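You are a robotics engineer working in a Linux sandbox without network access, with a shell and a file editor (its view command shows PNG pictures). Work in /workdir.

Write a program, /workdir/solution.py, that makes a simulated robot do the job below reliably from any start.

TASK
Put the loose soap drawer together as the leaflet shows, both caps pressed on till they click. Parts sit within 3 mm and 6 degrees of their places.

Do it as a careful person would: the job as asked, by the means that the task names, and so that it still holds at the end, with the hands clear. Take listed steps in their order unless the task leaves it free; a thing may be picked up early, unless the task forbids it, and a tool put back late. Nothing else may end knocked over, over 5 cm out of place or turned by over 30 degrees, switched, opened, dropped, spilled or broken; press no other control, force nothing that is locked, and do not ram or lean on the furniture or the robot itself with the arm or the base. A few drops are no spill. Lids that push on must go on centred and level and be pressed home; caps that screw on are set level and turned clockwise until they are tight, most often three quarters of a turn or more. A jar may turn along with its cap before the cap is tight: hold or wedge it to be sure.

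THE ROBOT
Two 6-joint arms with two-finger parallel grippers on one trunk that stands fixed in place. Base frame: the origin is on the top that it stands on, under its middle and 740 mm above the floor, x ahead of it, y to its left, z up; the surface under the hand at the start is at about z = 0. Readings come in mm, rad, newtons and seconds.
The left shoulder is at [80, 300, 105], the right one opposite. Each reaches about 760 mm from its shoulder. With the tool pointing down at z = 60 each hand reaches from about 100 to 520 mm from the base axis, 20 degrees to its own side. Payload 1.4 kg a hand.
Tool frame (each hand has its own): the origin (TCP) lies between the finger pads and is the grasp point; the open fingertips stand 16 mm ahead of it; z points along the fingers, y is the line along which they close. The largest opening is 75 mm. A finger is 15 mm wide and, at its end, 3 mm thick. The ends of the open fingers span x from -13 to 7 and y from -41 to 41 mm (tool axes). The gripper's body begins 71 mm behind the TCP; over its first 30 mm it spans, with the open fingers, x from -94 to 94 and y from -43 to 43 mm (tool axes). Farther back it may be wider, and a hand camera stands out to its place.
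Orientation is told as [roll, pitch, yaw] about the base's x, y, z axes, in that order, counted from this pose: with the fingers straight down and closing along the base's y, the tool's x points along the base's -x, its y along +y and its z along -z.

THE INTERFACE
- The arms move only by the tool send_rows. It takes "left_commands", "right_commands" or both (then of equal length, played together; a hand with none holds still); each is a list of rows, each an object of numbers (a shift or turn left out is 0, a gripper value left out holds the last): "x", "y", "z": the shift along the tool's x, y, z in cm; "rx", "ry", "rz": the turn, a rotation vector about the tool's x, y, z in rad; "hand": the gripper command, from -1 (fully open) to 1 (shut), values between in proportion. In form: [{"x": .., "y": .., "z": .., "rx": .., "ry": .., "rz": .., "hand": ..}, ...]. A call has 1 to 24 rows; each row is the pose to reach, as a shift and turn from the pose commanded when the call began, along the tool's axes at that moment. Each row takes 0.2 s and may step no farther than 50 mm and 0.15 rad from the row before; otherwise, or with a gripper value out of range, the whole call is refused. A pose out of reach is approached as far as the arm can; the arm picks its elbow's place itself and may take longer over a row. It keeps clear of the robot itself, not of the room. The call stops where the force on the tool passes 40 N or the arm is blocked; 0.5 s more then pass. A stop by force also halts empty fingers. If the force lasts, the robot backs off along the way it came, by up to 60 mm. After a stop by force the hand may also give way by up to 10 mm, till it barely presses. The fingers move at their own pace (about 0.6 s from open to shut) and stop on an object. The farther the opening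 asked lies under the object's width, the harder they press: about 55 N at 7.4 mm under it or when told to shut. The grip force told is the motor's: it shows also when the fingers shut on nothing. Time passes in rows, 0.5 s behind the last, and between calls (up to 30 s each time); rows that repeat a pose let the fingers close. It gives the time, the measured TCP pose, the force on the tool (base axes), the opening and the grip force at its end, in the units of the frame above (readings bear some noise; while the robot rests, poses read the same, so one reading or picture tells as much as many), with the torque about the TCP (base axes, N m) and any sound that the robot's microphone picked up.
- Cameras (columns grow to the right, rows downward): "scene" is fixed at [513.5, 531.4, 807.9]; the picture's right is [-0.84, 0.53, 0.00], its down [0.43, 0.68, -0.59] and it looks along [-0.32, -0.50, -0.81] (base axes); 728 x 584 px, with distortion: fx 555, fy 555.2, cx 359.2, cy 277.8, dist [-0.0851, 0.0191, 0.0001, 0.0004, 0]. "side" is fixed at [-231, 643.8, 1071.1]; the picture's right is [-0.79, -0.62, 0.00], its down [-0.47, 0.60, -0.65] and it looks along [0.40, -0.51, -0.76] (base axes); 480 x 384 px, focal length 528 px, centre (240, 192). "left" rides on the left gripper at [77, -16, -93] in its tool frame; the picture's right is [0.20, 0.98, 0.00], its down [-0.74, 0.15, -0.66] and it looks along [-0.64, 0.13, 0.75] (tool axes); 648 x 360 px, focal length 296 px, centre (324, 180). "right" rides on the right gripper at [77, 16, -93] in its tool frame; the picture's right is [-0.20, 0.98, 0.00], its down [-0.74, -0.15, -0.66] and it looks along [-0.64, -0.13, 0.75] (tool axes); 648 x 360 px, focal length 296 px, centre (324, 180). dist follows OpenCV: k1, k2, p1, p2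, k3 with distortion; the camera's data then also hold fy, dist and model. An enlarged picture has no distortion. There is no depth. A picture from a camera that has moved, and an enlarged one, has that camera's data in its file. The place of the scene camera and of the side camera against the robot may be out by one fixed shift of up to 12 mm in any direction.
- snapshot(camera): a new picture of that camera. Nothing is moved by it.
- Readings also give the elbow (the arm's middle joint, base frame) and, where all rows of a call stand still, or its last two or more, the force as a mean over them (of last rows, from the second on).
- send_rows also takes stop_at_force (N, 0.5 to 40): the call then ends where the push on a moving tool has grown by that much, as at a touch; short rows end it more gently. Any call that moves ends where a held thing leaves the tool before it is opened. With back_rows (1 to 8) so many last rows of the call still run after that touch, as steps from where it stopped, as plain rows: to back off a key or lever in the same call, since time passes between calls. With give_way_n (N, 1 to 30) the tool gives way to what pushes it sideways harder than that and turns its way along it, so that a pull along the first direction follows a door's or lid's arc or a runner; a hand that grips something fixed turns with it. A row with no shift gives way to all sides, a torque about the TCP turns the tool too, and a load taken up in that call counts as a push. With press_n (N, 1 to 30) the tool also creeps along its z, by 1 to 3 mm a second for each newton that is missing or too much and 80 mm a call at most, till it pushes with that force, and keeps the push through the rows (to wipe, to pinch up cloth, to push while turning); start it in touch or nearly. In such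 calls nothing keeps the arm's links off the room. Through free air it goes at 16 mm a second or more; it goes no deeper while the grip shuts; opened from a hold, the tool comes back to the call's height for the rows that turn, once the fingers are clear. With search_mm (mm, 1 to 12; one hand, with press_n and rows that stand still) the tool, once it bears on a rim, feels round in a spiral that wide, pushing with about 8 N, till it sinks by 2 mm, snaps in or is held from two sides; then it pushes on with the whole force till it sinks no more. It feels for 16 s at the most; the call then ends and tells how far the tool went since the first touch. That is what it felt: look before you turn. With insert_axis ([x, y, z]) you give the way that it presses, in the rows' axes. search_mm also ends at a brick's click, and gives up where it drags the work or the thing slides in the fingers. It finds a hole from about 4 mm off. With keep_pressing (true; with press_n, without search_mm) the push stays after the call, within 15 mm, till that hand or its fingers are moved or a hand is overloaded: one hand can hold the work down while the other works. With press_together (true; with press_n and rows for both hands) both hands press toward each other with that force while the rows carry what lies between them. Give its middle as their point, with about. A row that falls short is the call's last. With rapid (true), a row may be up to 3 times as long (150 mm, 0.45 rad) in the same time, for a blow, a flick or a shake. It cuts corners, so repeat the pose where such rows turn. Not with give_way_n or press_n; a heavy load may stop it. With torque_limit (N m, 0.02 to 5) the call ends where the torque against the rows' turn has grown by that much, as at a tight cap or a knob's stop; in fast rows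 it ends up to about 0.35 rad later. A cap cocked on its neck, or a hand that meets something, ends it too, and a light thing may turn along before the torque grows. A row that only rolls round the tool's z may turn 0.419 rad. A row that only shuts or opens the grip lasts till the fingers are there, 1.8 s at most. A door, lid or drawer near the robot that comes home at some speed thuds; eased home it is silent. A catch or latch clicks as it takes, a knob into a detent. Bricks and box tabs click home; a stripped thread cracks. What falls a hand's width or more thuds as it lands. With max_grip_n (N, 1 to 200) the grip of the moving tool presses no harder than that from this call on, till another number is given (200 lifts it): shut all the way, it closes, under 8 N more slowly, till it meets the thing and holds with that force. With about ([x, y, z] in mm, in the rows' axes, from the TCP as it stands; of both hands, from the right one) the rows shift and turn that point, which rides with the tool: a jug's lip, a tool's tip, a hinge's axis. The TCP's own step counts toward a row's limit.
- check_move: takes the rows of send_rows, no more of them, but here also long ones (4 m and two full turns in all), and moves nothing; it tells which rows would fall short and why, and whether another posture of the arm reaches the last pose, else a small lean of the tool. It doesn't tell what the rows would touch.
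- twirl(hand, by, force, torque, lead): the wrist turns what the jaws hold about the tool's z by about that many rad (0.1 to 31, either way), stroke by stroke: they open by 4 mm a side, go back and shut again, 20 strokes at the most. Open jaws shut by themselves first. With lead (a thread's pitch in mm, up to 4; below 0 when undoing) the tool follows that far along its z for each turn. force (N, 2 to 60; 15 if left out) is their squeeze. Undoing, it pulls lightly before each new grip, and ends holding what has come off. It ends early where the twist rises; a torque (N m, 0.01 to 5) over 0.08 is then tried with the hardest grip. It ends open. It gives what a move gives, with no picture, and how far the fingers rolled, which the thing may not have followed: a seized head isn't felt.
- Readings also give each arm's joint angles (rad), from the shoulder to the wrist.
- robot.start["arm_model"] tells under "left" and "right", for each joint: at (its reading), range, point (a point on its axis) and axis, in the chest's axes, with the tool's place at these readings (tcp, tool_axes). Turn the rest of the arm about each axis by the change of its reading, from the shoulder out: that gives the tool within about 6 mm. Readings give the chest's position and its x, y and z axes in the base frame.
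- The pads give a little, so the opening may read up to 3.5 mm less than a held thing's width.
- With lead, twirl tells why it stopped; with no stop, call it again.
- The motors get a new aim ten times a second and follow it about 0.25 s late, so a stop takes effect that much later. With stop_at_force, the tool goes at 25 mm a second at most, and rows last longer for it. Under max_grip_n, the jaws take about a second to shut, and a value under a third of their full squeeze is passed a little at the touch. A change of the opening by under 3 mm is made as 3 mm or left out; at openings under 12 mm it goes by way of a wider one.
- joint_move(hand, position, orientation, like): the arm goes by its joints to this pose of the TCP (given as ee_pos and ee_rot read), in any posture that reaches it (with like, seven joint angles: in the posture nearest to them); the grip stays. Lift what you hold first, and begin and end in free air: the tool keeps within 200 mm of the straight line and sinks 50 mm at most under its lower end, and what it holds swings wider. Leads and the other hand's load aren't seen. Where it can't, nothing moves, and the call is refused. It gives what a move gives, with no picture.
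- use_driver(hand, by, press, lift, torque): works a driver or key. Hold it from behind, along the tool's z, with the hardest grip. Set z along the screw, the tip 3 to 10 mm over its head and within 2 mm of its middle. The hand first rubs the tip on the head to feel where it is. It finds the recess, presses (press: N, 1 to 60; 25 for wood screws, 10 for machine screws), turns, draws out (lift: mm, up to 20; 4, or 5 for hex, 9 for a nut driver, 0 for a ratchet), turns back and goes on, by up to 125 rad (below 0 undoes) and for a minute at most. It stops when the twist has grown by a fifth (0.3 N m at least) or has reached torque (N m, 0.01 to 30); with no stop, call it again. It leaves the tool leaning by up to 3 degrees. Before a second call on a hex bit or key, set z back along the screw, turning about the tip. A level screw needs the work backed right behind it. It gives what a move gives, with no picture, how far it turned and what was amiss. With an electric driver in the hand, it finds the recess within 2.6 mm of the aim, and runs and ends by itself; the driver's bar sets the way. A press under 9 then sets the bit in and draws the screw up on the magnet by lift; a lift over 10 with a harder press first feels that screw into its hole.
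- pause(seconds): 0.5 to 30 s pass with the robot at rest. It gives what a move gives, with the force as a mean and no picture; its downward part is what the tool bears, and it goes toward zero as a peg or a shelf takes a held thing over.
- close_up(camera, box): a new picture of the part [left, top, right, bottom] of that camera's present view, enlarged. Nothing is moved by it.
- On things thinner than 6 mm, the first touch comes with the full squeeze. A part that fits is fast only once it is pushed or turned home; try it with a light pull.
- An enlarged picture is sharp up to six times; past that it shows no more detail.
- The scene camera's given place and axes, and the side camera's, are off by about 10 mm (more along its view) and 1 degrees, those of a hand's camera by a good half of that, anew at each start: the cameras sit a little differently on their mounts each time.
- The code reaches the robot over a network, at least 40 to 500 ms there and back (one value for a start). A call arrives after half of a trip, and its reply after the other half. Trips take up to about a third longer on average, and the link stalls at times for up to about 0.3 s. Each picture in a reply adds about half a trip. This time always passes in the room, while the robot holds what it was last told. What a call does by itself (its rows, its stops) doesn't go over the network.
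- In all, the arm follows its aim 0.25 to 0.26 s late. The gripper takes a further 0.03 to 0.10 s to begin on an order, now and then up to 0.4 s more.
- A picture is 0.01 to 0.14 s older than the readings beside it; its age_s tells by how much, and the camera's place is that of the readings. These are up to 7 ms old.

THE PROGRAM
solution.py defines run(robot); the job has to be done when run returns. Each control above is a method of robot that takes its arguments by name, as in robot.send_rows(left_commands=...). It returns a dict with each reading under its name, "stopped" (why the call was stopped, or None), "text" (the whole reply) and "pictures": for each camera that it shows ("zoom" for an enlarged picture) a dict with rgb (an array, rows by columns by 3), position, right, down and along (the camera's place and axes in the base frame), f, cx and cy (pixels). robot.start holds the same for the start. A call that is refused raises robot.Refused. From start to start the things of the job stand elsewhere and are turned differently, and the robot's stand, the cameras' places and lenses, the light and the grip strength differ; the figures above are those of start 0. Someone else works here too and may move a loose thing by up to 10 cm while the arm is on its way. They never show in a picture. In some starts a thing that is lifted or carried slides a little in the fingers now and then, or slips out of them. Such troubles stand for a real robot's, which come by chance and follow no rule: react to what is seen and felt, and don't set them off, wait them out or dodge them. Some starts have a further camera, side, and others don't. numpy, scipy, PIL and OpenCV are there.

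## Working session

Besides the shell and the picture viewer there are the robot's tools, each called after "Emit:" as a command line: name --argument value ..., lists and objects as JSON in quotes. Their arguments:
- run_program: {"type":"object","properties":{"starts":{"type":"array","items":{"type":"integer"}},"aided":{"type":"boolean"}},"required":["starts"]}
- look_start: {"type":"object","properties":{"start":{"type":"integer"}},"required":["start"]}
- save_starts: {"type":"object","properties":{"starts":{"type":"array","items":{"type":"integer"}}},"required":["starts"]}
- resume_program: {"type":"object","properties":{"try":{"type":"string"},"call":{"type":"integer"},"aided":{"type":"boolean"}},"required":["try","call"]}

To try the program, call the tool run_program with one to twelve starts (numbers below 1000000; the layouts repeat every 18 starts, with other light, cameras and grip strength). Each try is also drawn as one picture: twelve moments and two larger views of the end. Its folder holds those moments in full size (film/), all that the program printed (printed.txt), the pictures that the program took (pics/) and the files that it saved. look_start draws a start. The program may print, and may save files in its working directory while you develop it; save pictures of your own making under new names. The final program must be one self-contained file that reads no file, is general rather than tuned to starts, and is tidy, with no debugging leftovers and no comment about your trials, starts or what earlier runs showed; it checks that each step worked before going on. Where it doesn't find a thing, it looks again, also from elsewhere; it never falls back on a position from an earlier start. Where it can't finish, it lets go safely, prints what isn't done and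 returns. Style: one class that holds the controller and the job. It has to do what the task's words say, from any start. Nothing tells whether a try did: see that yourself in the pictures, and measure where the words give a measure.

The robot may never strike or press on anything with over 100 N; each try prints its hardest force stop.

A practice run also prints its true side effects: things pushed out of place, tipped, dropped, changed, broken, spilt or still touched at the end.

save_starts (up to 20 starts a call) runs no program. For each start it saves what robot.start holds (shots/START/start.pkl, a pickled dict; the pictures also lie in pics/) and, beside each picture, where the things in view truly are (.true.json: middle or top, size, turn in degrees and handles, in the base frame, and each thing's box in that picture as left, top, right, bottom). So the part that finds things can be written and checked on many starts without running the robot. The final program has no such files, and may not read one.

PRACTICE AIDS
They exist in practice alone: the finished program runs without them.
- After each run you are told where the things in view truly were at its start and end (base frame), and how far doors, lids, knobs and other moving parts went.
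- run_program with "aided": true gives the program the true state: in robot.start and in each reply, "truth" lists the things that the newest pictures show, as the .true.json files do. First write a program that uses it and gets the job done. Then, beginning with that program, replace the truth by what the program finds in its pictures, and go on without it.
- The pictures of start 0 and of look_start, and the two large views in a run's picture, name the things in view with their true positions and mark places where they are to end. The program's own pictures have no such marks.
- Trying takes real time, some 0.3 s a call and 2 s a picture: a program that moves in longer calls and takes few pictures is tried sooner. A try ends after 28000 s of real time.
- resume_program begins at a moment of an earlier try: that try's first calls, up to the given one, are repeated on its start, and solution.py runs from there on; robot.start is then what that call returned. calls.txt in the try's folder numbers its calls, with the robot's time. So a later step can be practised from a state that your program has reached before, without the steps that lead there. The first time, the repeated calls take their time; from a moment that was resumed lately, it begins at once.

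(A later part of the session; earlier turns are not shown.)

```bash
cd /workdir; cat src/g_core.py
```

```text
# ---------------------------------------------------------------- the controller and the job

FRICTION = np.array([0.7, 2.5, 1.2, 6.8, 7.5, 8.2]) / 1000      # how far each joint trails its aim
PARKED = np.array([0.0, -0.25, 1.4, 1.45, 0.0, 0.0])
TOUR = [(420, 240), (330, 40), (400, -170), (190, -170), (230, 330)]
OUTSIDE = body("outside", shape("", pair(-300, 900, 520, 900, 0, 900, y=0) + pair(-300, 270, 430, 900, 250, 900, y=0)
                                + [box(-400, -190, -900, 900, 0, 900)]), pose())
LOW_AIR = body("low air", shape("", [box(110, 700, -700, 700, 0, 75)]), pose())
FAR_SIDE = body("far side", shape("", [box(450, 700, -700, 700, 0, 320)]), pose())


class Setback(Exception):
    """A step did not work out; the job looks again and tries anew."""


class SoapDrawerJob:
    def __init__(self, robot):
        self.robot, self.reply, self.pictures = robot, robot.start, robot.start["pictures"]
        self.parts = kit_parts()
        self.arms = [self.new_arm(hand) for hand in ("left", "right")]
        self.fixed = {name: body(name, None, camera_pose(picture), spread(13, 1.6))
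                      for name, picture in self.pictures.items() if name in ("scene", "side")}
        self.gains = {name: np.ones(3, np.float32) for name in self.pictures}
        self.world = {name: body(name, SHAPES[name], pose()) for name in ("table", "mast")}
        self.seated, self.clicks = set(), 0

    def new_arm(self, hand):
        start = self.robot.start
        points = np.array(start["arm_model"][hand]["point"])
        nominal = Record(base=pose(np.r_[points[0, :2], points[1, 2]] + start["chest position"]),
                         offsets=np.zeros(6), soft=False)
        joints = joints_for(nominal, self.read_tool(hand))
        arm = Record(hand=hand, nominal=nominal, first=joints, joints=joints, width=start[f"{hand}_width"],
                     seen_mount=inverse(self.read_tool(hand)) @ camera_pose(self.pictures[hand]),
                     errors=np.zeros(len(ARM_DOUBT)), sightings=[], slip=pose(), held=None,
                     lead=np.zeros(6), moves=0)
        calibrate(arm)
        return arm

    # ------------------------------------------------------------ state

    def read_tool(self, hand):
        roll, pitch, yaw = self.reply[f"{hand}_ee_rot"]
        return pose(self.reply[f"{hand}_ee_pos"], turn(yaw * EZ) @ turn(pitch * EY) @ turn(roll * EX) @ DOWN)

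    def tool(self, arm):
        """The tool's true pose: by the calibrated arm, and by what its camera last saw nearby."""
        return arm.slip @ tool_at(arm, arm.joints)

    def other(self, arm):
        return self.arms[arm is self.arms[0]]

    def holder(self, item):
        return next((arm for arm in self.arms if arm.held and arm.held.item is item), None)

    def scene(self, but=None):
        return [thing for name, thing in self.world.items() if name != but]

    def missing(self):
        return [item for item in self.parts if item.name not in self.world]

    def bodies(self, arm):
        return gripper_bodies(arm.hand, self.tool(arm), arm.width) + arm_bodies(arm, arm.joints, arm.width)[4:]

    @staticmethod
    def load(arm):
        return placed(inverse(arm.held.hold), arm.held.item.balls) if arm.held else np.zeros((0, 4))

    def obstacles(self, arm):
        """What an arm has to keep clear of, with the space where things may be that are not yet found."""
        unknown = [LOW_AIR] * bool(self.missing()) + [FAR_SIDE] * ("leaflet" not in self.world)
        return self.scene(arm.held and arm.held.item.name) + [OUTSIDE] + unknown + self.bodies(self.other(arm))

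    # ------------------------------------------------------------ moving

    def note(self, reply):
        """Takes in the readings of a reply."""
        self.reply = reply
        self.clicks += any(sound in str(reply.get("heard")) for sound in ("snap", "click"))
        for arm in self.arms:
            joints = joints_for(arm.nominal, self.read_tool(arm.hand))
            arm.joints, arm.width = np.where(np.isnan(joints), arm.joints, joints), reply[f"{arm.hand}_width"]
            if arm.held:
                self.world[arm.held.item.name].pose = self.tool(arm) @ inverse(arm.held.hold)

    def send(self, arm, way, opening=None, touching=False, **options):
        """Plays joint readings, one to a row, each joint led by what its friction takes. Tells whether it was stopped.

        Rows count from the arm's aim, which is not told: it is taken to lie ahead of the readings by the lead.
        What free moves fall short by corrects that guess, the less the more of them there have been."""
        way, aims, base = np.vstack([way] + [way[-1]] * 3), [], tool_at(arm.nominal, arm.joints + arm.lead)
        lead, arm.lead = arm.lead, np.zeros(6)
        for joints, step in zip(way, np.diff(way, axis=0, prepend=[arm.joints])):
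            lead = np.clip(lead + 6 * step, -FRICTION, FRICTION)
            aims.append(tool_at(arm.nominal, joints + lead))
        for first in range(0, len(aims), 24):
            moves = inverse(base) @ np.array(aims[first:first + 24])
            rows = [dict(zip(("x", "y", "z", "rx", "ry", "rz"), np.r_[move[:3, 3] / 10, turn_vector(move)].tolist()))
                    for move in moves]
            if opening is not None:
                rows[0]["hand"] = float(np.clip(1 - 2 * opening / WIDEST, -1, 1))
            try:
                self.note(self.robot.send_rows(**{f"{arm.hand}_commands": rows}, **options))
            except self.robot.Refused as refusal:
                raise Setback(f"a move was refused: {refusal}") from None
            base = base @ moves[-1]
            if self.reply["stopped"]:
                arm.moves = 0
                break
        else:
            arm.moves += 1
            learned = 0.1 if touching else max(1 / arm.moves, 0.25)
            arm.lead = lead + (1 - learned) * np.clip(way[-1] - arm.joints, -0.025, 0.025)
        self.carry(arm)
        return bool(self.reply["stopped"])

    def carry(self, arm):
        """Moves a held part along with the hand, and notices when it is gone."""
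        if arm.held:
            item, width = arm.held.item, arm.held.width
            self.world[item.name].pose = self.tool(arm) @ inverse(arm.held.hold)
            if arm.width < max(width - 6, 0.3 * width) or "left the" in (self.reply["stopped"] or ""):
                arm.held = None
                self.forget(item)
                raise Setback(f"the {item.name} has slipped from the {arm.hand} hand")

    def way_to(self, arm, goal, opening=None):
        """A free way to the goal's joint angles, or None. The other arm makes room if it can."""
        other, width, load = self.other(arm), max(arm.width, opening or 0), self.load(arm)
        yielding = goal is not PARKED and not other.held
        if yielding and clearance(arm_balls(arm, goal, width, load), self.bodies(other), 50) < 45:
            self.park(other)
        way = route(arm, goal, width, load, self.obstacles(arm))
        if way is None and yielding:
            self.park(other)
            way = route(arm, goal, width, load, self.obstacles(arm))
        return way

    def travel(self, arm, goal, opening=None, way=None):
        """Goes through free air to the goal's joint angles."""
        if not leeway(goal) > 0:
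            raise Setback(f"the {arm.hand} arm cannot reach")
        way = self.way_to(arm, goal, opening) if way is None else way
        if way is None:
            raise Setback(f"the {arm.hand} arm has no free way")
        way = np.vstack([arm.joints, way])
        steps = steps_to(tool_at(arm.nominal, way[:-1]), tool_at(arm.nominal, way[1:]))
        rows = np.maximum(np.linalg.norm(steps[:, :3], axis=1) / 38, np.linalg.norm(steps[:, 3:], axis=1) / 0.115)
        rows = np.r_[0, rows.cumsum()]
        speeds = np.r_[0.4, 0.8, np.ones(int(rows[-1])), 0.7, 0.3].cumsum()
        way = np.array([np.interp(speeds * rows[-1] / speeds[-1], rows, angles) for angles in way.T]).T
        arm.slip, arm.moves = pose(), 0
        if self.send(arm, way, opening):
            raise Setback(f"the {arm.hand} arm was stopped on its way: {self.reply['stopped']}")
        if np.linalg.norm(self.tool(arm)[:3, 3] - tool_at(arm, goal)[:3, 3]) > 12:
            raise Setback(f"the {arm.hand} arm fell short")

    def park(self, arm):
        if np.abs(arm.joints - PARKED).max() > 0.1:
            self.travel(arm, PARKED)

    def glide(self, arm, goal, pace=10.0, opening=None, **options):
        """Goes straight to a true tool pose, by so many millimetres a row. Tells whether it was stopped."""
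        here = self.tool(arm)
        step = step_to(here, goal)
        count = int(max(np.linalg.norm(step[:3]) / pace, np.linalg.norm(step[3:]) / 0.08)) + 1
        way = joints_for(arm, inverse(arm.slip) @ nudged(here, np.linspace(0, 1, count + 1)[1:, None] * step))
        if np.isnan(way).any():
            raise Setback(f"the {arm.hand} arm cannot reach")
        return self.send(arm, way, opening, **options)

    def miss(self, arm, goal):
        """How far the tool is from a pose, in millimetres at its tip and a hand's width from there."""
        step = step_to(self.tool(arm), goal)
        return max(np.linalg.norm(step[:3]), 80 * np.linalg.norm(step[3:]))

    def settle(self, arm, goal, within):
        """Friction lets the tool come to rest a little off, and differently each time: tries until it is close."""
        for lap in range(5):
            if self.miss(arm, goal) < within * (1 + 0.15 * lap):
                break
            if self.glide(arm, goal):
                raise Setback(f"the {arm.hand} hand has met something")

    def back_off(self, arm, shift, **options):
        """Shifts the tool as far along a line as the arm reaches."""
        goals = shifted(self.tool(arm), np.outer([1, 0.85, 0.7, 0.55, 0.4, 0.2], shift))
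        able = leeway(joints_for(arm, inverse(arm.slip) @ goals)) > 0.01
        if able.any():
            self.glide(arm, goals[able.argmax()], **options)

    def set_fingers(self, arm, opening):
        self.send(arm, [arm.joints], opening, True)

    # ------------------------------------------------------------ looking

    def lens(self, name, joints=None):
        """A camera's whole view as it is now, or with its arm at other joint angles, but for the picture."""
        arm = next((arm for arm in self.arms if arm.hand == name), None)
        arms = [thing for each in self.arms if each is not arm for thing in self.bodies(each)]
        if arm is None:
            return view(self.pictures[name], self.gains[name], Record(**vars(self.fixed[name]), arm=None), arms)
        joints = arm.joints if joints is None else joints
        camera = expected_camera(arm, joints)
        camera.pose, camera.joints, camera.arm = arm.slip @ camera.pose, joints, arm
        riders = gripper_bodies(name, inverse(arm.mount), arm.width)[:3]
        return view(self.pictures[name], self.gains[name], camera, arms + arm_bodies(arm, joints, 0)[4:7], riders)

    def shoot(self, lens, point=None, radius=0.0):
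        """A new view through a lens: its whole picture, or a ball about a point enlarged."""
        middle, half = lens.size / 2, lens.size / 2
        if point is not None:
            middle, depth = project(lens, point)
            half = lens.size * np.clip(radius * lens.f / depth / lens.size[1], 1 / 12, 1 / 2)
            middle = np.clip(middle, half, lens.size - half)
        corners = np.r_[middle - half, middle + half].round().astype(int).tolist()
        picture = self.robot.close_up(camera=lens.camera.name, box=corners)["pictures"]["zoom"]
        return view(picture, self.gains[lens.camera.name], lens.camera, lens.arms, lens.riders)

    def shows(self, lens, points, but=None):
        """The share of the points that a lens has in sight."""
        pixel, depth = project(lens, points)
        hit = cast(self.scene(but) + blockers(lens), lens.camera.pose[:3, 3], pixel_rays(lens, pixel))[0]
        return np.mean(in_frame(lens, pixel, 8) & (depth > 30) & (hit > depth - 4))

    def landmarks(self):
        return [thing for name, thing in self.world.items() if name in ("drawer", "board", "clips") or name in self.seated]

    def anchor(self, seen):
        """Finds a view's camera against the drawer and its board. Tells whether that worked."""
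        camera, marks, found = seen.camera, self.landmarks(), []
        start, doubt = camera.pose, camera.doubt
        for wide in (False, True)[int(np.trace(doubt[3:, 3:]) > np.radians(1.0) ** 2):]:
            camera.pose, camera.doubt = start, doubt
            if wide:
                camera.doubt = doubt + spread(2.5, 0.5)
                search([seen], camera, marks, self.scene())
                camera.doubt = doubt / 6 + ARM_PLAY
            fit([seen], marks, self.scene())
            found.append(dict(vars(camera), score=camera.score - 0.02 * len(found)))
            if camera.score > 0.82:
                break
        vars(camera).update(max(found, key=lambda state: state["score"]))
        if camera.count < 60 or camera.score < 0.55:
            camera.pose, camera.doubt = start, doubt
            return False
        camera.doubt = 3 * camera.left
        return True

    def glance(self, arm):
        """A hand's whole view, which also adds to the calibration of its arm."""
        seen = self.shoot(self.lens(arm.hand))
        camera = seen.camera
        if self.anchor(seen) and camera.count > 150:
            arm.sightings.append((camera.joints, camera.pose, camera.left))
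            calibrate(arm)
            arm.slip = pose()
        self.follow(camera)
        return seen

    def follow(self, camera):
        """Takes a hand's pose from where its camera has been found."""
        if camera.arm:
            camera.arm.slip = camera.pose @ inverse(tool_at(camera.arm, camera.joints) @ camera.arm.mount)

    def look_from(self, arm, points, near, far, judge=None, but=None, steep=(0.6, 1.45), opening=None):
        """Brings a hand's camera to where it sees the points. The judge adds a cost for each place."""
        target, others = points.mean(0), self.bodies(self.other(arm))
        joints, eyes = vantages(arm, target, near, far, steep)
        hidden = np.mean([cast(self.scene(but) + others, point, eyes - point)[0] < 1 for point in points], axis=0)
        cost = 0.2 * np.abs(joints - arm.joints).sum(1) + 0.1 / leeway(joints) + 5 * hidden + (judge(eyes) if judge else 0)
        obstacles, choices = self.obstacles(arm), []
        for index in np.argsort(cost)[:min(300, (hidden < 0.9).sum())]:
            balls = arm_balls(arm, joints[index], max(arm.width, opening or 0))
            if clearance(balls, others, 47) > 46 and clearance(balls, obstacles, 26) > 25:
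                share = self.shows(self.lens(arm.hand, joints[index]), points, but)
                choices += [(cost[index] + 5 * (1 - share - hidden[index]), index)] * bool(share)
            if len(choices) > 7:
                break
        for _, index in sorted(choices)[:3]:
            way = self.way_to(arm, joints[index], opening)
            if way is not None:
                self.travel(arm, joints[index], opening, way)
                return True
        return False

    # ------------------------------------------------------------ getting the bearings

    def tour(self, arm):
        """Whole views of spots all over the top. The first ones also show how the hand's camera sits."""
        side, views = np.sign(arm.base[1, 3]), []

        def judge(eyes):
            apart = [np.linalg.norm(eyes - seen.camera.pose[:3, 3], axis=1) for seen in views]
            return np.maximum(60 - side * eyes[:, 1], 0) / 35 - eyes[:, 2] / 200 - np.min(apart + [150 + 0 * eyes[:, 0]], 0) / 100

        self.park(self.other(arm))
        for index, (x, y) in enumerate(TOUR):
            if self.look_from(arm, np.array([[x, side * y, 20.0]]), 280, 450, judge, opening=WIDEST * (index < 2)):
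                views.append(self.shoot(self.lens(arm.hand)))
            if index == 1:
                self.find_mount(arm, views)
        return views

    def find_mount(self, arm, views):
        """Finds how a hand's camera sits, by the open fingers in its pictures."""
        along = np.r_[arm.mount[:3, 2], 0, 0, 0]
        camera = body(arm.hand, None, arm.mount, spread(4.5, 0.55) + 8 ** 2 * np.outer(along, along))
        fingers = gripper_bodies(arm.hand, pose(), arm.width)
        own = [Record(**{**vars(seen), "camera": camera, "arms": [], "riders": []}) for seen in views]
        own.append(view(self.pictures[arm.hand], self.gains[arm.hand], camera))
        search(own, camera, fingers[:2], fingers[:3])
        camera.doubt = spread(2.5, 0.5)
        fit(own, fingers[:2], fingers[:3], 4)
        if camera.score < 0.35:
            raise Setback(f"the {arm.hand} camera does not see its fingers")
        arm.seen_mount = camera.pose
        calibrate(arm)
        for seen in views:
            seen.riders = gripper_bodies(arm.hand, inverse(arm.mount), arm.width)[:3]
            seen.camera.pose = tool_at(arm, seen.camera.joints) @ arm.mount

    def get_bearings(self, views):
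        """Finds the drawer, and against it the cameras of the views and both arms."""
        frame = locate_board(views)
        for slack in (spread(5, 1.2), spread(3, 0.8), spread(2, 0.6)):
            self.world.update({name: body(name, SHAPES[name], frame) for name in ("drawer", "board", "clips")})
            for arm in self.arms:
                found = []
                for seen in [seen for seen in views if seen.camera.arm is arm]:
                    expected = expected_camera(arm, seen.camera.joints)
                    seen.camera.pose, seen.camera.doubt = expected.pose, expected.doubt + slack
                    if self.anchor(seen):
                        found.append((seen.camera.joints, seen.camera.pose, seen.camera.left))
                arm.sightings = found
                calibrate(arm)
            if min(len(arm.sightings) for arm in self.arms) < 2:
                raise Setback("the hands' cameras do not find the drawer")
            frame = self.recentre(views) @ frame
        self.world.update({name: body(name, SHAPES[name], frame) for name in ("drawer", "board", "clips")})
        for seen in views:
            seen.camera.pose = expected_camera(seen.camera.arm, seen.camera.joints).pose
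            seen.camera.doubt = 2 * ARM_PLAY
            self.anchor(seen)

    def recentre(self, views):
        """Shifts and turns all that was found, so that the hands began where they were read."""
        found = np.array([tool_at(arm, arm.first)[:3, 3] for arm in self.arms])
        read = np.array([tool_at(arm.nominal, arm.first)[:3, 3] for arm in self.arms])
        swing = turn(EZ * np.cross(unit(found[0] - found[1]), unit(read[0] - read[1])))
        move = pose((read.mean(0) - swing @ found.mean(0)) * [1, 1, 0], swing)
        for arm in self.arms:
            arm.sightings = [(joints, move @ frame, left) for joints, frame, left in arm.sightings]
            calibrate(arm)
        return move

    def survey(self):
        """Looks over the whole top and finds the drawer, the leaflet and the parts."""
        views = [seen for arm in self.arms for seen in self.tour(arm)]
        self.park(self.arms[1])
        self.get_bearings(views)
        for name in list(self.fixed):
            seen = self.shoot(self.lens(name))
            if self.anchor(seen):
                self.fixed[name] = body(name, None, seen.camera.pose, seen.camera.doubt + spread(0.5, 0.03))
                views.append(seen)
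            else:
                del self.fixed[name]
        for name in self.gains:
            mine = [seen for seen in views if seen.camera.name == name]
            self.gains[name] = self.gains[name] * (gains := white_balance(mine, self.scene()))
            for seen in mine:
                seen.rgb = seen.rgb * gains
        self.world["leaflet"] = locate_leaflet(views, self.scene(), self.world["drawer"].pose)
        self.attempt(self.find_parts, views)
```

```bash
cd /workdir; cat src/i_job.py
```

```text
    # ------------------------------------------------------------ choosing a way

    def seat_of(self, item):
        return self.world[item.host].pose @ item.seat

    def best_way(self, item, options, least):
        """The cheapest way to a part's seat from one of the options: an arm, its holds, their widths and costs.

        The part is seated straight away, or by the other hand, or after it is set down and taken anew."""
        obstacles, seat = self.scene(item.name) + [OUTSIDE], self.seat_of(item)
        best = Record(cost=np.inf)

        def offer(cost, arm, index, step, *details):
            nonlocal best
            if cost < best.cost:
                best = Record(cost=cost, arm=arm, index=index, step=step, details=details)

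        def offer_put(arm, holds, widths, costs, goal, step):
            some = np.flatnonzero(costs < best.cost - 0.5)
            if len(some):
                cost, early = put_costs(arm, item, holds[some], widths[some], goal, obstacles, least)
                cost += costs[some, None] + item.setbacks * CHANCE.random(cost.shape) + early * (step == self.set_down)
                index, twin = np.unravel_index(cost.argmin(), cost.shape)
                offer(cost[index, twin], arm, some[index], step, goal @ item.symmetry[twin], early[index, twin])

        for option in options:
            offer_put(*option, seat, self.insert)
        floor = min(costs.min() for *_, costs in options)
        if best.cost < floor + 4.5:
            return best
        ends = {arm.hand: put_costs(arm, item, item.grips, item.widths, seat, obstacles)[0].min(1) for arm in self.arms}
        for arm, holds, widths, costs in options:
            taker = self.other(arm)
            onward = ends[taker.hand] + item.costs + 2.5
            for index in np.argsort(costs)[:30]:
                if costs[index] + onward.min() > best.cost - 0.5:
                    break
                cost = costs[index] + partner_costs(item, arm, holds[index], widths[index], taker, onward)
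                for grip, twin in list(zip(*np.unravel_index(np.argsort(cost, axis=None), cost.shape)))[:3]:
                    if cost[grip, twin] < best.cost - 0.2:
                        hold = item.symmetry[twin] @ item.grips[grip]
                        station = meeting(arm, taker, inverse(holds[index]) @ hold, obstacles)
                        if station is not None:
                            offer(cost[grip, twin], arm, index, self.hand_over, station, hold, item.widths[grip])
        if best.cost > floor + 6:
            for place in resting_places(item, self.world["drawer"].pose, obstacles, 24):
                onward = min((pick_costs(arm, item, place, obstacles, np.isfinite(ends[arm.hand])).min(1)
                              + ends[arm.hand]).min() for arm in self.arms)
                for arm, holds, widths, costs in options:
                    offer_put(arm, holds, widths, costs + min(onward, 16) + 2.5, place, self.set_down)
        if best.cost == np.inf:
            raise Setback(f"there is no way to bring the {item.name} to its seat")
        return best

    # ------------------------------------------------------------ handling a part

    def pick_up(self, item):
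        thing, obstacles = self.world[item.name], self.scene(item.name) + [OUTSIDE]
        costs = [pick_costs(arm, item, thing.pose, obstacles) for arm in self.arms]
        costs = [cost + item.setbacks * CHANCE.random(cost.shape) for cost in costs]
        if not np.isfinite(costs).any():
            item.views = None
            raise Setback(f"the {item.name} cannot be taken where it lies")
        way = self.best_way(item, [(arm, item.grips, item.widths, cost.min(1)) for arm, cost in zip(self.arms, costs)], 1.5)
        twin = costs[way.arm is self.arms[1]][way.index].argmin()
        self.take(way.arm, item, item.symmetry[twin] @ item.grips[way.index], item.widths[way.index])
        self.lift(way.arm)

    def lift(self, arm):
        """Raises a held part straight up until it is clear of what is round it."""
        item, heights = arm.held.item, np.arange(LIFT, 80, 5)
        balls = placed(shifted(self.world[item.name].pose, np.outer(heights, EZ)), item.balls)
        room = clearance(balls, self.scene(item.name), 5)
        self.back_off(arm, heights[np.argmax(room - 0.03 * heights)] * EZ, pace=5, stop_at_force=25)

    def take(self, arm, item, grip, width):
        """Closes a hand on a part that lies somewhere or is in the other hand."""
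        thing, giver, inspected = self.world[item.name], self.holder(item), bool(item.views)
        self.travel(arm, joints_for(arm, hovering(arm, thing.pose @ grip)), min(width + PICK_GAP, WIDEST))
        item.views, item.clicked = None, False
        for back in (HOVER / 3, 0):
            if giver:
                lens, marks = self.lens(arm.hand), self.bodies(giver)[:2]
                views = frozen([self.shoot(self.lens(giver.hand), self.middle(thing), item.form.radius + 10)]) * bool(back)
                for seen in views:
                    seen.camera.arm = None
            else:
                lens, marks = self.glance(arm) if back else self.lens(arm.hand), self.landmarks()
                views = [lens] * bool(back)
            views.append(self.shoot(lens, (thing.pose @ grip @ pose(PAD * EZ))[:3, 3], min(item.form.radius + 14, 55)))
            if self.measure(item, views, spread(1.2, 1.5) if inspected or giver else spread(2, 3), marks) > 7 and not giver:
                raise Setback(f"the {item.name} has moved")
            if not back:
                self.settle(arm, thing.pose @ grip @ pose(-HOVER / 4 * EZ), 1.6)
            self.glide(arm, thing.pose @ grip @ pose(-back * EZ), 5, stop_at_force=10)
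            if self.miss(arm, thing.pose @ grip @ pose(-back * EZ)) > 4.5:
                raise Setback(f"the {arm.hand} hand has met something on its way to the {item.name}")
        self.settle(arm, thing.pose @ grip, 1.3)
        self.set_fingers(arm, 0)
        if not max(width - 4.5, 0.3 * width) < arm.width < width + 2.5:
            self.set_fingers(arm, min(width + PICK_GAP, WIDEST))
            raise Setback(f"the {arm.hand} hand has not got hold of the {item.name}")
        off = inverse(grip) @ inverse(thing.pose) @ self.tool(arm)
        arm.held = Record(item=item, width=width, hold=grip @ pose(off[:3, 3] * [1, 0, 1], turn(turn_vector(off) * EY)))

    def let_go(self, arm, shift):
        width, arm.held = arm.held.width, None
        self.set_fingers(arm, min(width + DROP_GAP, WIDEST))
        self.back_off(arm, shift)

    def hand_over(self, giver, item, station, grip, width):
        taker = self.other(giver)
        self.park(taker)
        self.travel(giver, joints_for(giver, station))
        self.take(taker, item, grip, width)
        self.let_go(giver, -HOVER * self.tool(giver)[:3, 2])
        self.park(giver)

    def set_down(self, arm, item, place, early):
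        """Lays a part down in the open."""
        self.travel(arm, joints_for(arm, shifted(place, 35 * EZ) @ arm.held.hold))
        lens = self.glance(arm)
        self.carry(arm)
        zoom = self.shoot(lens, self.middle(self.world[item.name]), item.form.radius + 10)
        self.measure(item, [lens, zoom], spread(1.5, 2.5), self.landmarks())
        self.glide(arm, shifted(place, 8 * EZ) @ arm.held.hold, stop_at_force=10)
        self.glide(arm, shifted(place, (early - 1) * EZ) @ arm.held.hold, 2, stop_at_force=5)
        self.let_go(arm, 35 * EZ)

    def watch(self, arm, item, seat):
        """Brings the other hand's camera to where it sees a part go in, from another side than the arm's own."""
        sites = apply(seat, item.sites + (item.entry + 3) * EZ)
        own = unit((self.tool(arm) @ arm.mount)[:3, 3] - sites.mean(0))
        other, near = self.other(arm), 130 + 0.5 * np.ptp(sites, axis=0).max()

        def judge(eyes):
            sight = unit(eyes - sites.mean(0))
            return 3 * np.abs(sight @ own) + sight[:, 2] + np.linalg.norm(eyes - sites.mean(0), axis=1) / 150

        points = np.repeat(sites, 3, axis=0) + CHANCE.normal(size=(3 * len(sites), 3)) * [5, 5, 1]
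        if self.look_from(other, points, near, near + 150, judge, item.name, (0.45, 1.3), 0):
            self.glance(other)
        return [arm.hand, other.hand, *self.fixed]

    def offset(self, item, goal):
        """How far a part is to the side of a pose, at its foot and by a third at its crown."""
        frame, points = self.world[item.name].pose, np.vstack([item.sites, item.crown / 3])
        return np.linalg.norm((apply(frame, points) - apply(goal, points))[:, :2], axis=1).max()

    def height(self, item, seat):
        return self.world[item.name].pose[2, 3] - seat[2, 3]

    def insert(self, arm, item, seat, early):
        """Lines the held part up over its seat by sight, lowers it in and lets go."""
        self.travel(arm, joints_for(arm, shifted(seat, (max(item.entry, 40) + 10) * EZ) @ arm.held.hold))
        self.glance(arm)
        self.carry(arm)
        cameras = self.watch(arm, item, seat)
        self.measure(item, self.close_views(item, cameras), spread(2, 3), self.landmarks())
        self.glide(arm, shifted(seat, (item.entry + 5) * EZ) @ arm.held.hold, 5, stop_at_force=10)
        self.measure(item, self.close_views(item, cameras), spread(0.8, 1), self.landmarks())
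        clicks = self.clicks
        self.lower(arm, item, seat, early, cameras)
        for force in (16, 30) if item.cap and not early else ():
            if self.clicks == clicks:
                self.push(arm, self.height(item, seat), force)
        item.clicked = self.clicks > clicks
        self.let_go(arm, 40 * EZ)
        self.world[item.name].pose = seat
        views = self.close_views(item, cameras)
        self.measure(item, views, spread(1.5, 2), self.landmarks())
        item.views = views if len({seen.camera.name for seen in views}) > 1 else None

    def lower(self, arm, item, seat, early, cameras):
        """Lowers a part past its rims. Where it is caught, it is raised a little and lined up anew."""
        caught = 0
        while caught < 6:
            rim = max((rim for rim in item.rims if rim < self.height(item, seat) + 1), default=None)
            if rim is None and item.cap and not early:
                return
            for lap in range(0 if rim is None else 6):
                if self.offset(item, seat) < 0.7 + 0.15 * lap and self.height(item, seat) < rim + 6:
                    break
                self.glide(arm, shifted(seat, (rim + 2.5) * EZ) @ arm.held.hold, 3, stop_at_force=8)
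            goal = early if rim is None else max(rim - 5, early)
            self.glide(arm, shifted(seat, goal * EZ) @ arm.held.hold, 4 if rim is None else 2,
                       touching=True, stop_at_force=8 + 2 * caught)
            if self.height(item, seat) > goal + 2.5:
                caught += 1
                self.back_off(arm, 4 * EZ)
                self.measure(item, self.close_views(item, cameras), spread(1.2, 2), self.landmarks())
            elif goal == early:
                return
        if self.height(item, seat) > min(item.rims) - 2:
            raise Setback(f"the {item.name} does not go in")

    def push(self, arm, gap, force):
        """Pushes straight down across a gap until the soft arm bears with a force."""
        self.back_off(arm, -(gap + 0.7 * force + 3) * EZ, pace=2.5, touching=True, stop_at_force=force)

    def press(self, item, proud):
        """Presses a part that stands proud of its seat home with the shut fingertips."""
        thing, obstacles = self.world[item.name], self.scene(item.name) + [OUTSIDE]
        choices = [(cost.min(), index, tools[cost.argmin()]) for index, (tools, cost) in
                   enumerate(press_poses(arm, thing.pose, item.crown, obstacles) for arm in self.arms)]
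        cost, index, tool = min(choices, key=lambda choice: choice[0])
        if cost == np.inf:
            raise Setback(f"the {item.name} cannot be pressed")
        arm, clicks, item.views = self.arms[index], self.clicks, None
        self.travel(arm, joints_for(arm, shifted(tool, 25 * EZ)), 0)
        self.glance(arm)
        self.settle(arm, shifted(tool, 6 * EZ), 1.3)
        self.push(arm, proud + 6, 30 if item.cap else 6 + 6 * item.presses)
        item.clicked |= self.clicks > clicks
        thing.pose = shifted(thing.pose, -proud * EZ)
        self.back_off(arm, (proud + 30) * EZ)

    def misfit(self, item):
        """How far a part stands proud of its seat, how far to the side of it, and by how many degrees it is turned."""
        frames, seat = self.world[item.name].pose @ item.symmetry, self.seat_of(item)
        cosine = (np.einsum("nij,ij->n", frames[:, :3, :3], seat[:3, :3]) - 1) / 2
        frame = frames[cosine.argmax()]
        cosine = frame[:3, 2] @ seat[:3, 2] if item.round else cosine.max()
        shift = (apply(frame, item.form.middle[None]) - apply(seat, item.form.middle[None]))[0]
        return shift[2], np.linalg.norm(shift[:2]), np.degrees(np.arccos(min(cosine, 1)))

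    def sits(self, item):
        """Whether a part's last views show it in its seat about as well as anywhere. If so, it is taken to be there."""
        thing, (proud, aside, turned) = self.world[item.name], self.misfit(item)
        if np.hypot(proud, aside) > 6 or turned > 9 or (item.cap and not item.clicked and item.presses < 2):
            return False
        seated = body(item.name, item.form, self.seat_of(item), item.play)
        seated.benefit = thing.benefit
        fit(frozen(item.views), [seated], self.scene(item.name) + [seated])
        if seated.score > thing.score - 0.06 or item.clicked or (np.hypot(proud, aside) < 1.6 and turned < 3):
            self.world[item.name] = body(item.name, item.form, seated.pose)
            return True
        return False

    # ------------------------------------------------------------ the job

    def advance(self, item):
        """Takes the next step with a part."""
        arm = self.holder(item)
        if arm:
            way = self.best_way(item, [(arm, arm.held.hold[None], np.array([arm.held.width]), np.zeros(1))], -0.5)
            way.step(arm, item, *way.details)
        elif self.missing():
            for each in self.arms:
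                self.park(each)
            self.find_parts([self.shoot(self.lens(name)) for name in self.fixed])
        elif not item.views:
            self.inspect(item)
        elif self.sits(item):
            self.seated.add(item.name)
        else:
            proud, aside, turned = self.misfit(item)
            item.presses += 1
            if -3 < proud < min(item.rims) - 2 and aside < 4 and turned < 8 and item.presses < 4:
                self.press(item, max(proud, 0))
            else:
                item.presses = 0
                self.pick_up(item)

    def get_clear(self):
        """Draws the hands back from whatever they are close to."""
        for arm in sorted(self.arms, key=lambda arm: bool(arm.held)):
            if clearance(arm_balls(arm, arm.joints, arm.width, self.load(arm)), self.obstacles(arm), 20) > 12:
                continue
            if arm.held:
                self.lift(arm)
            else:
                self.back_off(arm, -30 * self.tool(arm)[:3, 2], stop_at_force=15)

    def attempt(self, step, *details):
        """Takes a step and tells whether it worked. After a setback the hands are drawn clear."""
        try:
            step(*details)
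            return True
        except Setback as setback:
            print(setback)
        try:
            self.get_clear()
        except Setback as setback:
            print(setback)
        return False

    def assemble(self, item):
        for _ in range(50):
            if item.name in self.seated or item.setbacks > 10:
                break
            item.setbacks += not self.attempt(self.advance, item)
        return item.name in self.seated

    def run(self):
        self.survey()
        for item in self.parts:
            if not self.assemble(item):
                break
        for arm in self.arms:
            self.park(arm)
```

```bash
cd /workdir; cat src/h_find.py src/f_plan.py
```

```text
    # ------------------------------------------------------------ finding the parts

    def forget(self, item):
        item.last, item.views, item.clicked = self.middle(self.world.pop(item.name)), None, False
        self.seated.discard(item.name)

    @staticmethod
    def middle(thing):
        return apply(thing.pose, thing.form.middle[None])[0]

    def find_parts(self, views):
        """Finds the missing parts, with more views of the least seen places as long as it takes."""
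        for lap in range(8):
            for item in sorted(self.missing(), key=lambda item: -item.form.radius):
                frames = locate(views, item.form, self.scene())
                if len(frames):
                    thing = identify(item, views, self.scene(), frames)
                    if thing.score > 0.5 and thing.count > 40:
                        self.world[item.name] = thing
            if not self.missing():
                return
            views += self.look_about(views, self.missing()[lap % len(self.missing())].last, lap)
        raise Setback("not found: " + ", ".join(item.name for item in self.missing()))

    def look_about(self, views, last, lap):
        """Two views of spots that the views so far show least, first those near where a part was last."""
        drawer = self.world["drawer"].pose
        spots = CHANCE.uniform([120, -450, 100], [580, 450, 100], (1500, 3))
        local = apply(inverse(drawer), spots)
        spots[:, 2] = np.where((np.abs(local[:, :2]) < [90, 70]).all(1), 30, 20)
        free = clearance(np.c_[spots, 0 * spots[:, :1]][:, None], self.scene(), 5) > 4
        spots, local = spots[free], local[free]
        away = np.maximum(np.abs(local[:, :2]) - [140, 330], 0) if last is None else spots[:, :2] - last[:2]
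        fresh = []
        for _ in range(2):
            count = np.zeros(len(spots))
            for seen in views + fresh:
                pixel, depth = project(seen, spots)
                hit = cast(self.scene() + blockers(seen), seen.camera.pose[:3, 3], pixel_rays(seen, pixel))[0]
                count += in_frame(seen, pixel) & (hit > depth) & (depth > 30)
            cost = np.minimum(count, 3) + np.linalg.norm(away, axis=1) / (40 + 50 * lap) + CHANCE.random(len(spots))
            spot = spots[cost.argmin()]
            arm = self.arms[int(spot[1] + CHANCE.normal() * 120 < 0)]
            if not self.other(arm).held:
                self.park(self.other(arm))
            if not arm.held and self.look_from(arm, spot[None], 200, 380, lambda eyes: CHANCE.random(len(eyes)), opening=0):
                fresh.append(self.glance(arm))
        return fresh

    def review(self, views, but):
        """Forgets the loose parts that are no longer where they were."""
        for item in self.parts:
            thing = self.world.get(item.name)
            if thing and item is not but and item.name not in self.seated and not self.holder(item):
                if contradicted(views, thing, self.scene(item.name)):
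                    self.forget(item)

    def inspect(self, item):
        """Looks closely at a loose part, from new sides until its pose and its way round are clear."""
        views, ways = [], []
        for lap in range(5):
            thing, known = self.world[item.name], self.scene(item.name)
            middle = self.middle(thing)
            points = middle + 0.6 * (CHANCE.choice(apply(thing.pose, item.balls[:, :3]), 5) - middle)
            near = 110 + 1.1 * item.form.radius

            def judge(eyes):
                sight = unit(eyes - middle)
                alike = np.max([sight @ way for way in ways] + [0.4 + 0 * sight[:, 0]], axis=0)
                return 4 * alike + 1.5 * sight[:, 2] + np.linalg.norm(eyes - middle, axis=1) / 200

            for arm in sorted(self.arms, key=lambda arm: np.linalg.norm(arm.base[:3, 3] - middle) * CHANCE.uniform(1, 1.2 + lap)):
                if self.look_from(arm, points, near, near + 130, judge, item.name, opening=0):
                    whole = self.glance(arm)
                    views.append(self.shoot(whole, middle, item.form.radius + 12))
                    ways.append(unit(whole.camera.pose[:3, 3] - middle))
                    self.review([whole], item)
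                    break
            if len(views) < 2:
                continue
            frames = np.concatenate([thing.pose[None], locate(views, item.form, known)[:3]])
            found = identify(item, views, known, frames)
            if contradicted(views, found, known) or (found.score < 0.45 and len(views) > 2):
                break
            self.world[item.name] = found
            if found.score > 0.55 and (found.lead > 12 or lap == 4):
                item.views = views
                return
        self.forget(item)
        raise Setback(f"the {item.name} is not as it seemed")

    def measure(self, item, views, doubt, marks):
        """Fits a part and the cameras to the views, and brings the hands' poses and the hold up to date."""
        thing = self.world[item.name]
        start, cameras = thing.pose, [(seen.camera, seen.camera.pose) for seen in views]
        thing.benefit = 0.25
        for wide in (False, True):
            thing.pose, thing.doubt = start, unspun(doubt, item, start)
            for camera, frame in cameras:
                camera.pose = frame
            if wide:
                thing.doubt = unspun(doubt + spread(4, 6), item, start)
                search(views, thing, [thing], self.scene())
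                thing.doubt = unspun(doubt + spread(1, 2), item, thing.pose)
            fit(views, [thing] + marks, self.scene())
            thing.doubt = None
            if thing.count > 30 and thing.score > (0.5 if wide else 0.62):
                break
        else:
            thing.pose = start
            raise Setback(f"the {item.name} is not seen where it should be")
        for camera, _ in cameras:
            self.follow(camera)
        arm = self.holder(item)
        if arm:
            arm.held.hold = inverse(thing.pose) @ self.tool(arm)
        return np.linalg.norm(apply(thing.pose, item.balls[:, :3]) - apply(start, item.balls[:, :3]), axis=1).max()

    def close_views(self, item, names, most=2):
        """Enlarged views of where a part goes in, by those of the cameras that show it best."""
        thing, lenses = self.world[item.name], [self.lens(name) for name in names]
        sites = apply(thing.pose, item.sites + 8 * EZ)
        points, views = apply(thing.pose, item.balls[:, :3]), []
        radius = 36 if len(sites) > 1 else max(item.form.radius + 14, 30)
        if np.ptp(sites, axis=0).max() < 60:
            sites, radius, most = sites.mean(0, keepdims=True), radius + np.linalg.norm(sites[0] - sites[-1]) / 4, most + 1
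        for site in sites:
            near = points[np.linalg.norm(points - site, axis=1) < radius]
            shares = [self.shows(lens, near, item.name) for lens in lenses]
            ranks = np.argsort([-share * (1.0 if lens.camera.arm else 0.6) for share, lens in zip(shares, lenses)])
            views += [self.shoot(lenses[index], site, radius) for index in ranks[:most] if shares[index] > 0.2]
        return views
# ---------------------------------------------------------------- the parts and how to hold them

PAD = 10.0          # the point of the pads, along the tool's z, that is set on a part's grip point
HOVER = 45.0        # from how far back a hand looks at what it is about to take
LIFT = 18.0         # straight up, clear of a rack
PICK_GAP, DROP_GAP = 14.0, 8.0      # how much wider than the part the fingers open to take and to leave it


def spins(count, axis=EZ, about=(0, 0, 0)):
    return pose(about) @ pose(rotation=turn(np.arange(count)[:, None] * axis * 2 * np.pi / count)) @ inverse(pose(about))


def grips(across, width, *points, pad=PAD):
    """Tool poses that close along a direction on grip points, from all round. Each point has its cost."""
    across = np.array(across, float)
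    ahead = -EZ if abs(across[2]) < 0.5 else EX
    rows = []
    for side in (across, -across):
        start = pose(rotation=np.c_[np.cross(side, ahead), side, ahead])
        rows += [(pose(point[:3]) @ spin @ start @ pose(-pad * EZ), width, point[3])
                 for point in points for spin in spins(36, across)]
    return rows


def part(name, seat, rims, symmetry, lookalikes, handles, rests, sites, crown, play=0.2, cap=False, host="drawer"):
    """Seat: its place in its host. Rims: the heights above that at which it may be caught on its way in.
    Symmetry: turns that change nothing. Lookalikes: turns that change only details.
    Rests: turns in which it lies still. Sites: where it goes in first. Crown: where it is pressed.
    Play: how far it may lie to the side in its seat."""
    form = SHAPES[name]
    tools, widths, costs = (np.array(column) for column in zip(*handles))
    _, first = np.unique(np.array([min(twins.round(3).reshape(len(symmetry), -1).tolist())
                                   for twins in symmetry @ tools[:, None]]) + 0.0, axis=0, return_index=True)
    free = clearance(gripper_balls("left", tools[first], widths[first] + 2), [body(name, form, pose())]) > 0.6
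    kept = first[free]
    outer = form.edges[~form.mark & (form.edges[:, 6:9] != 0).any(1), :3]
    outer = outer[np.unique((outer / 9).round(), axis=0, return_index=True)[1]]
    return Record(name=name, form=form, seat=pose(seat), rims=rims, entry=rims[0], symmetry=symmetry, lookalikes=lookalikes,
                  rests=turn(np.pi / 2 * np.array(rests)), sites=np.array(sites, float), crown=np.array(crown, float),
                  cap=cap, host=host, round=len(symmetry) > 12, play=spread([play, play, 0.15], [0.1, 0.1, play]),
                  setbacks=0, last=None, views=None, clicked=False, presses=0,
                  grips=tools[kept], widths=widths[kept], costs=costs[kept], balls=np.c_[outer, np.zeros(len(outer))])


def kit_parts():
    """The loose parts in the leaflet's order."""
    def flips(name, quarter=None):
        middle = SHAPES[name].middle
        turns = spins(2, EZ, middle)[:, None] @ spins(4 if quarter is not None else 2,
                                                      EX if quarter is None else quarter, middle)
        return turns.reshape(-1, 4, 4)

    def ends(name):
        return spins(2, EX, SHAPES[name].middle)

    def wall(half):
        return (grips(EX, 4, (0, 0, 43, 0), (0, 0, 48, 0.7), (0, 0, 10, 1), (0, half - 10, 28, 1), (0, 10 - half, 28, 1),
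                      (0, half - 12, 45, 1.2), (0, 12 - half, 45, 1.2))
                + grips(EZ, 55, *[(x, y, 27.5, 1.5) for x in (-4.6, 4.6) for y in (0, half - 12, 12 - half)]))

    def tube(width, length, *heights):
        return (grips(EY, width, *[(0, 0, z, cost) for z, cost in heights])
                + grips(EY, width, *[(0, 0, z, cost + 1.2) for z, cost in heights], pad=13.5)
                + [row for row in grips(EZ, length, (0, 0, length / 2, 1.5), pad=12) if row[0][0, 2] > 0.99])

    long = (grips(EY, 4, (8, 0, 43, 0), (-3, 0, 43, 0), (20, 0, 43, 0.3), (32, 0, 43, 0.8), (-45, 0, 43, 1.2), (8, 0, 10, 1))
            + grips(EZ, 55, *[(x, y, 27.5, abs(x) / 30) for x in (-45, 0, 25) for y in (-3, 0, 3)]))
    cup = (grips(EX, 6, (-19, 0, 44, 0), (-19, 0, 48, 0.8))
           + grips(EY, 52.4, *[(x, 0, z, 1 + abs(x) / 40) for x in (-35, 0, 35) for z in (10, 30)])
           + grips(EZ, 38.6, *[(x, y, 20.7, 2.5) for x in (-40, 5) for y in (-28, 28)]))
    sieve = [row for spin in spins(24)[:12]
             for row in grips(spin[:3, 1], 12, (0, 0, 43, 0), (0, 0, 47.5, 0.7), (0, 0, 22, 1))]
    sieve += grips(EY, 52.6, (0, 0, 2, 2)) + grips(EX, 57.4, (0, 0, 2, 2))
    panel = (grips(EX, 16.8, *[(-5.6, y, z, abs(y) / 30 + (z - 59) / 6) for y in (-25, 0, 25) for z in (59, 62)])
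             + grips(EX, 14, (-7, 0, 12, 1), (-7, 55, 35, 3), (-7, -55, 35, 3))
             + grips(EZ, 70, *[(-7, y, 35, 2) for y in (-25, 0, 25)]))
    half, full, up, slots = spins(2), spins(24), 0 * EZ, [56, 48.3]
    return [part("long divider", (0, -12, 4), slots, spins(1), flips("long divider"), long,
                 [EX, -EX], [(88, 0, 0), (-88, 0, 0)], (0, 0, 55)),
            part("liquid gate", (50, 31, 4), slots, half, ends("liquid gate"), wall(40.5),
                 [EY], [(0, 37, 0), (0, -37, 0)], (0, 0, 55)),
            part("short divider", (-22, -43, 4), slots, half, spins(4, EX, SHAPES["short divider"].middle), wall(28.6),
                 [EY], [(0, 26, 0), (0, -26, 0)], (0, 0, 55)),
            part("softener cup", (37.7, -43.8, 4), slots, spins(1), flips("softener cup"), cup,
                 [up], [(50, 0, 0), (-50, 0, 0)], (-19, 0, 54), 0.8),
            part("siphon cap", (25, 0, 12), [24], full, ends("siphon cap"),
                 tube(19, 42, (32, 0), (36, 0.6), (21, 0.3), (10, 0.2), (4, 1)),
                 [up, EX], [(0, 0, 0)], (0, 0, 42), cap=True, host="softener cup"),
            part("prewash sieve", (-57.2, -43.8, 4), slots, half, spins(4)[:2], sieve,
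                 [up], [(25, 0, 0), (-25, 0, 0)], (0, 0, 52), 0.8),
            part("release catch", (75, 32, 38), [9], full, ends("release catch"),
                 tube(18, 20, (12, 0), (15, 0.4), (17.5, 1.2), (8, 0), (5, 0.4), (2.5, 1.2)),
                 [up, EX], [(0, 0, 0)], (0, 0, 20), cap=True),
            part("level float", (-30, 32, 4), [46], (full[:, None] @ ends("level float")).reshape(-1, 4, 4), spins(1),
                 tube(24, 22.2, (13, 0), (16.5, 0.4), (19.5, 1.2)), [up, EX], [(0, 0, 0)], (0, 9, 22.2), 0.8),
            part("front panel", (-95.3, 0, 0), [60, 54.5], spins(1), flips("front panel"), panel,
                 [up, -EY], [(3, 82, 5), (3, -82, 5)], (-7, 0, 70))]


def strain(arm, tools):
    """Cost of holding the tool in each of several poses, given along the first axis."""
    room = leeway(joints_for(arm, tools)).min(0)
    return np.where(room > 0.04, 0.08 / np.maximum(room, 0.04), np.inf)


def slant(tools):
    lean = np.arccos(np.clip(-tools[..., 2, 2], -1, 1))
    return np.where(lean < 1.05, (lean / 0.55) ** 2, np.inf)


def crowding(room, least=0.8):
    return np.where(room > least, 0.12 * np.maximum(5 - room, 0) ** 2, np.inf)


def room_at(arm, tools, widths, obstacles, most=5.0):
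    return clearance(arm_balls(arm, joints_for(arm, tools), widths), obstacles, most)


def eased(arm, tools):
    """The poses, leaned outward where the arm is too short for them."""
    outward = unit(np.cross(tools[..., :3, 3] - arm.base[:3, 3], EZ))
    for _ in range(3):
        short = leeway(joints_for(arm, tools))[..., None] < 0.08
        tools = nudged(tools, np.concatenate([0 * outward, 0.1 * outward * short], -1))
    return tools


def hovering(arm, tools):
    return eased(arm, tools @ pose(-HOVER * EZ))


def pick_costs(arm, item, frame, obstacles, wanted=None):
    """Cost of taking a part that lies at a pose, for each of its grips (or the wanted ones) and symmetries."""
    tools = frame @ item.symmetry @ item.grips[:, None]
    cost = item.costs[:, None] + slant(tools) + (0 if wanted is None else np.where(wanted, 0, np.inf)[:, None])
    able = np.nonzero(np.isfinite(cost))
    cost[able] += strain(arm, np.array([tools[able], tools[able] @ pose(-HOVER / 3 * EZ), shifted(tools[able], LIFT * EZ)]))
    for stage in (lambda at: at, lambda at: at @ pose(-HOVER / 3 * EZ), lambda at: hovering(arm, at)):
        able = np.nonzero(np.isfinite(cost))
        widths = np.minimum(item.widths[able[0]] + PICK_GAP, WIDEST)
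        cost[able] += crowding(room_at(arm, stage(tools[able]), widths, obstacles))
    return cost


def put_costs(arm, item, holds, widths, seat, obstacles, least=0.8):
    """Cost of seating a part with each hold and symmetry, and how far above its seat it has to be let go."""
    tools = seat @ item.symmetry @ holds[:, None]
    cost = slant(tools) + strain(arm, np.array([tools, shifted(tools, (max(item.entry, 40) + 10) * EZ)]))
    extra, early = np.full(cost.shape, np.inf), np.zeros(cost.shape)
    for height in (0, 3, 6, 10):
        able = np.nonzero(np.isfinite(cost) & (extra > 0.3 * height) & (height < item.entry - 2))
        room = room_at(arm, shifted(tools[able], height * EZ), widths[able[0]] + DROP_GAP, obstacles)
        price = 0.3 * height + crowding(room, least)
        early[able] = np.where(price < extra[able], height, early[able])
        extra[able] = np.minimum(price, extra[able])
    return cost + extra, early


def press_poses(arm, frame, crown, obstacles):
    """Poses in which the shut fingertips stand on a part's crown, and their costs."""
    count = 400
    lean = turn(np.c_[CHANCE.normal(size=(count, 2)) * 0.3, np.zeros(count)])
    tools = upright(apply(frame, crown[None]).repeat(count, 0), CHANCE.uniform(-np.pi, np.pi, count))
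    tools = tools @ pose(rotation=lean @ DOWN) @ pose([-0.8, 0, -FINGERTIP])
    cost = 3 * slant(tools) + strain(arm, np.array([shifted(tools, -8 * EZ), shifted(tools, 25 * EZ)]))
    able = np.isfinite(cost)
    cost[able] += crowding(room_at(arm, shifted(tools[able], 5 * EZ), 0, obstacles), 2)
    return tools, cost


def resting_places(item, drawer, obstacles, count):
    """Poses in which a part would lie still and clear of everything, on the board or on the top before it."""
    form, tries = item.form, 60 * count
    frames = upright(CHANCE.uniform([170, -330, 0], [430, 330, 0], (tries, 3)), CHANCE.uniform(-np.pi, np.pi, tries))
    frames = frames @ pose(rotation=CHANCE.choice(item.rests, tries)) @ pose(-form.middle)
    corners = apply(frames, np.array(list(np.ndindex(2, 2, 2))) * (form.high - form.low) + form.low)
    over = gaps(SHAPES["board"].solids, apply(inverse(drawer), corners * [1, 1, 0] + [0, 0, 6]))
    inside = np.abs(apply(inverse(drawer), corners)[..., :2] - SHAPES["board"].middle[:2]) < SHAPES["board"].high[:2] - 10
    on = inside.all((1, 2))
    frames = shifted(frames, EZ * (on * BOARD_TOP - corners[..., 2].min(1))[:, None])
    others = [thing for thing in obstacles if thing.name not in ("table", "board")]
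    room = clearance(placed(frames, item.balls), others, 40) + 20 * CHANCE.random(tries)
    order = np.argsort(-room)
    return frames[order[((on | (over.min(1) > 30)) & (room > 32))[order]]][:count]


def partner_costs(item, giver, hold, width, taker, costs):
    """The given costs of the taker's grips, with what it adds to take the part from the giver's hold."""
    tools = inverse(hold) @ item.symmetry @ item.grips[:, None]
    cost = costs[:, None] + np.where(tools[..., 2, 2] < 0.45, 0.8 * (tools[..., 2, 2] + 0.4) ** 2, np.inf)
    able = np.nonzero(np.isfinite(cost))
    widths = np.minimum(item.widths[able[0]] + PICK_GAP, WIDEST)
    room = np.full(len(widths), 6.0)
    for back, gap in ((0, 0), (0, DROP_GAP), (HOVER / 3, 0)):
        rest = np.flatnonzero(room > 2)
        balls = gripper_balls(taker.hand, tools[able][rest] @ pose(-back * EZ), widths[rest])
        room[rest] = np.minimum(room[rest], clearance(balls, gripper_bodies(giver.hand, pose(), width + gap), 6))
    cost[able] += crowding(room - 1, 1)
    return cost


def meeting(giver, taker, between, obstacles):
    """The giver's tool pose for a handover, with the taker's tool at the given pose from it."""
    joints = CHANCE.uniform(LIMITS[0] * [0.6, 0.5, 1, 1, 1, 1], LIMITS[1] * [0.6, 0.7, 0.9, 1, 1, 1], (6000, 6))
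    tools = pose(CHANCE.uniform([210, -90, 120], [350, 90, 220], (len(joints), 3)), tool_at(giver, joints)[:, :3, :3])
    both = ((giver, tools), (taker, tools @ between))
    cost = tools[:, 2, 3] / 100 + sum(2 * strain(arm, np.array([at, at @ pose(-HOVER * EZ)])) + at[:, 2, 2] for arm, at in both)
    for index in np.argsort(cost)[:min(np.isfinite(cost).sum(), 40)]:
        here = [joints_for(arm, at[index]) for arm, at in both]
        if (min(room_at(arm, at[index] @ pose([0 * EZ, -HOVER * EZ]), 50, obstacles, 30).min() for arm, at in both) > 25
                and clearance(arm_balls(taker, here[1], 50), arm_bodies(giver, here[0], 50)[3:], 20) > 15):
            return tools[index]
    return None


# ---------------------------------------------------------------- ways through the air

def route(arm, goal, width, load, obstacles):
    """Joint angles along a free way from where the arm is to the goal, or None."""
    def room(joints):
        return clearance(arm_balls(arm, joints, width, load), obstacles, 30)

    ends = np.array([arm.joints, goal])
    end_room, end_tools = room(ends), tool_at(arm, ends)[:, :3, 3]
    rise = np.array([0, -1.0, 0.3, 0.3, 0, 0])
    lifts = np.array([(a, b) for a in (0, 0.12, 0.25, 0.45) for b in (0, 0.12, 0.25, 0.45)])
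    lifts = np.vstack([lifts[np.argsort(lifts.sum(1))], CHANCE.uniform(0.05, 0.7, (120, 2))])
    best, best_cost = None, np.inf
    for index, lift in enumerate(lifts):
        vias = ends + lift[:, None] * rise + (index >= 16) * CHANCE.normal(size=(2, 6)) * lift[:, None] * 0.5
        corners = np.vstack([ends[0], np.clip(vias, LIMITS[0] + 0.03, LIMITS[1] - 0.03), ends[1]])
        lengths = np.linalg.norm(np.diff(corners, axis=0) * [1, 1, 0.8, 0.5, 0.5, 0.25], axis=1)
        if lengths.sum() >= best_cost or (index >= 16 and best is not None):
            continue
        way = np.vstack([np.linspace(a, b, int(length / 0.03) + 2)[1:]
                         for a, b, length in zip(corners, corners[1:], lengths)])
        apart = np.linalg.norm(tool_at(arm, way)[:, None, :3, 3] - end_tools, axis=2)
        found = room(way)
        if (found > np.minimum((np.minimum(end_room, 8) - 3 + 0.12 * apart).min(1), 14)).all():
            cost = lengths.sum() + 0.04 * np.maximum(np.minimum((end_room + 0.3 * apart).min(1), 30) - found, 0).max()
            if cost < best_cost:
                best, best_cost = way, cost
    return best


def vantages(arm, target, near, far, steep=(0.6, 1.45)):
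    """Joint angles at which the arm's camera has a point before it, and the camera's places."""
    count = 3000
    rise, bearing = CHANCE.uniform(*steep, count), CHANCE.uniform(-np.pi, np.pi, count)
    axes = (turn(np.multiply.outer(bearing, EZ)) @ turn(np.multiply.outer(np.pi / 2 + rise, EY))
            @ turn(np.multiply.outer(CHANCE.uniform(-np.pi, np.pi, count), EZ)))
    eyes = target - axes[:, :, 2] * CHANCE.uniform(near, far, (count, 1))
    joints = joints_for(arm, pose(eyes, axes @ turn(-0.24 * EX)) @ inverse(arm.mount))
    able = (leeway(joints) > 0.1) & (np.abs(joints[:, 0]) < 1.5)
    return joints[able], eyes[able]
```

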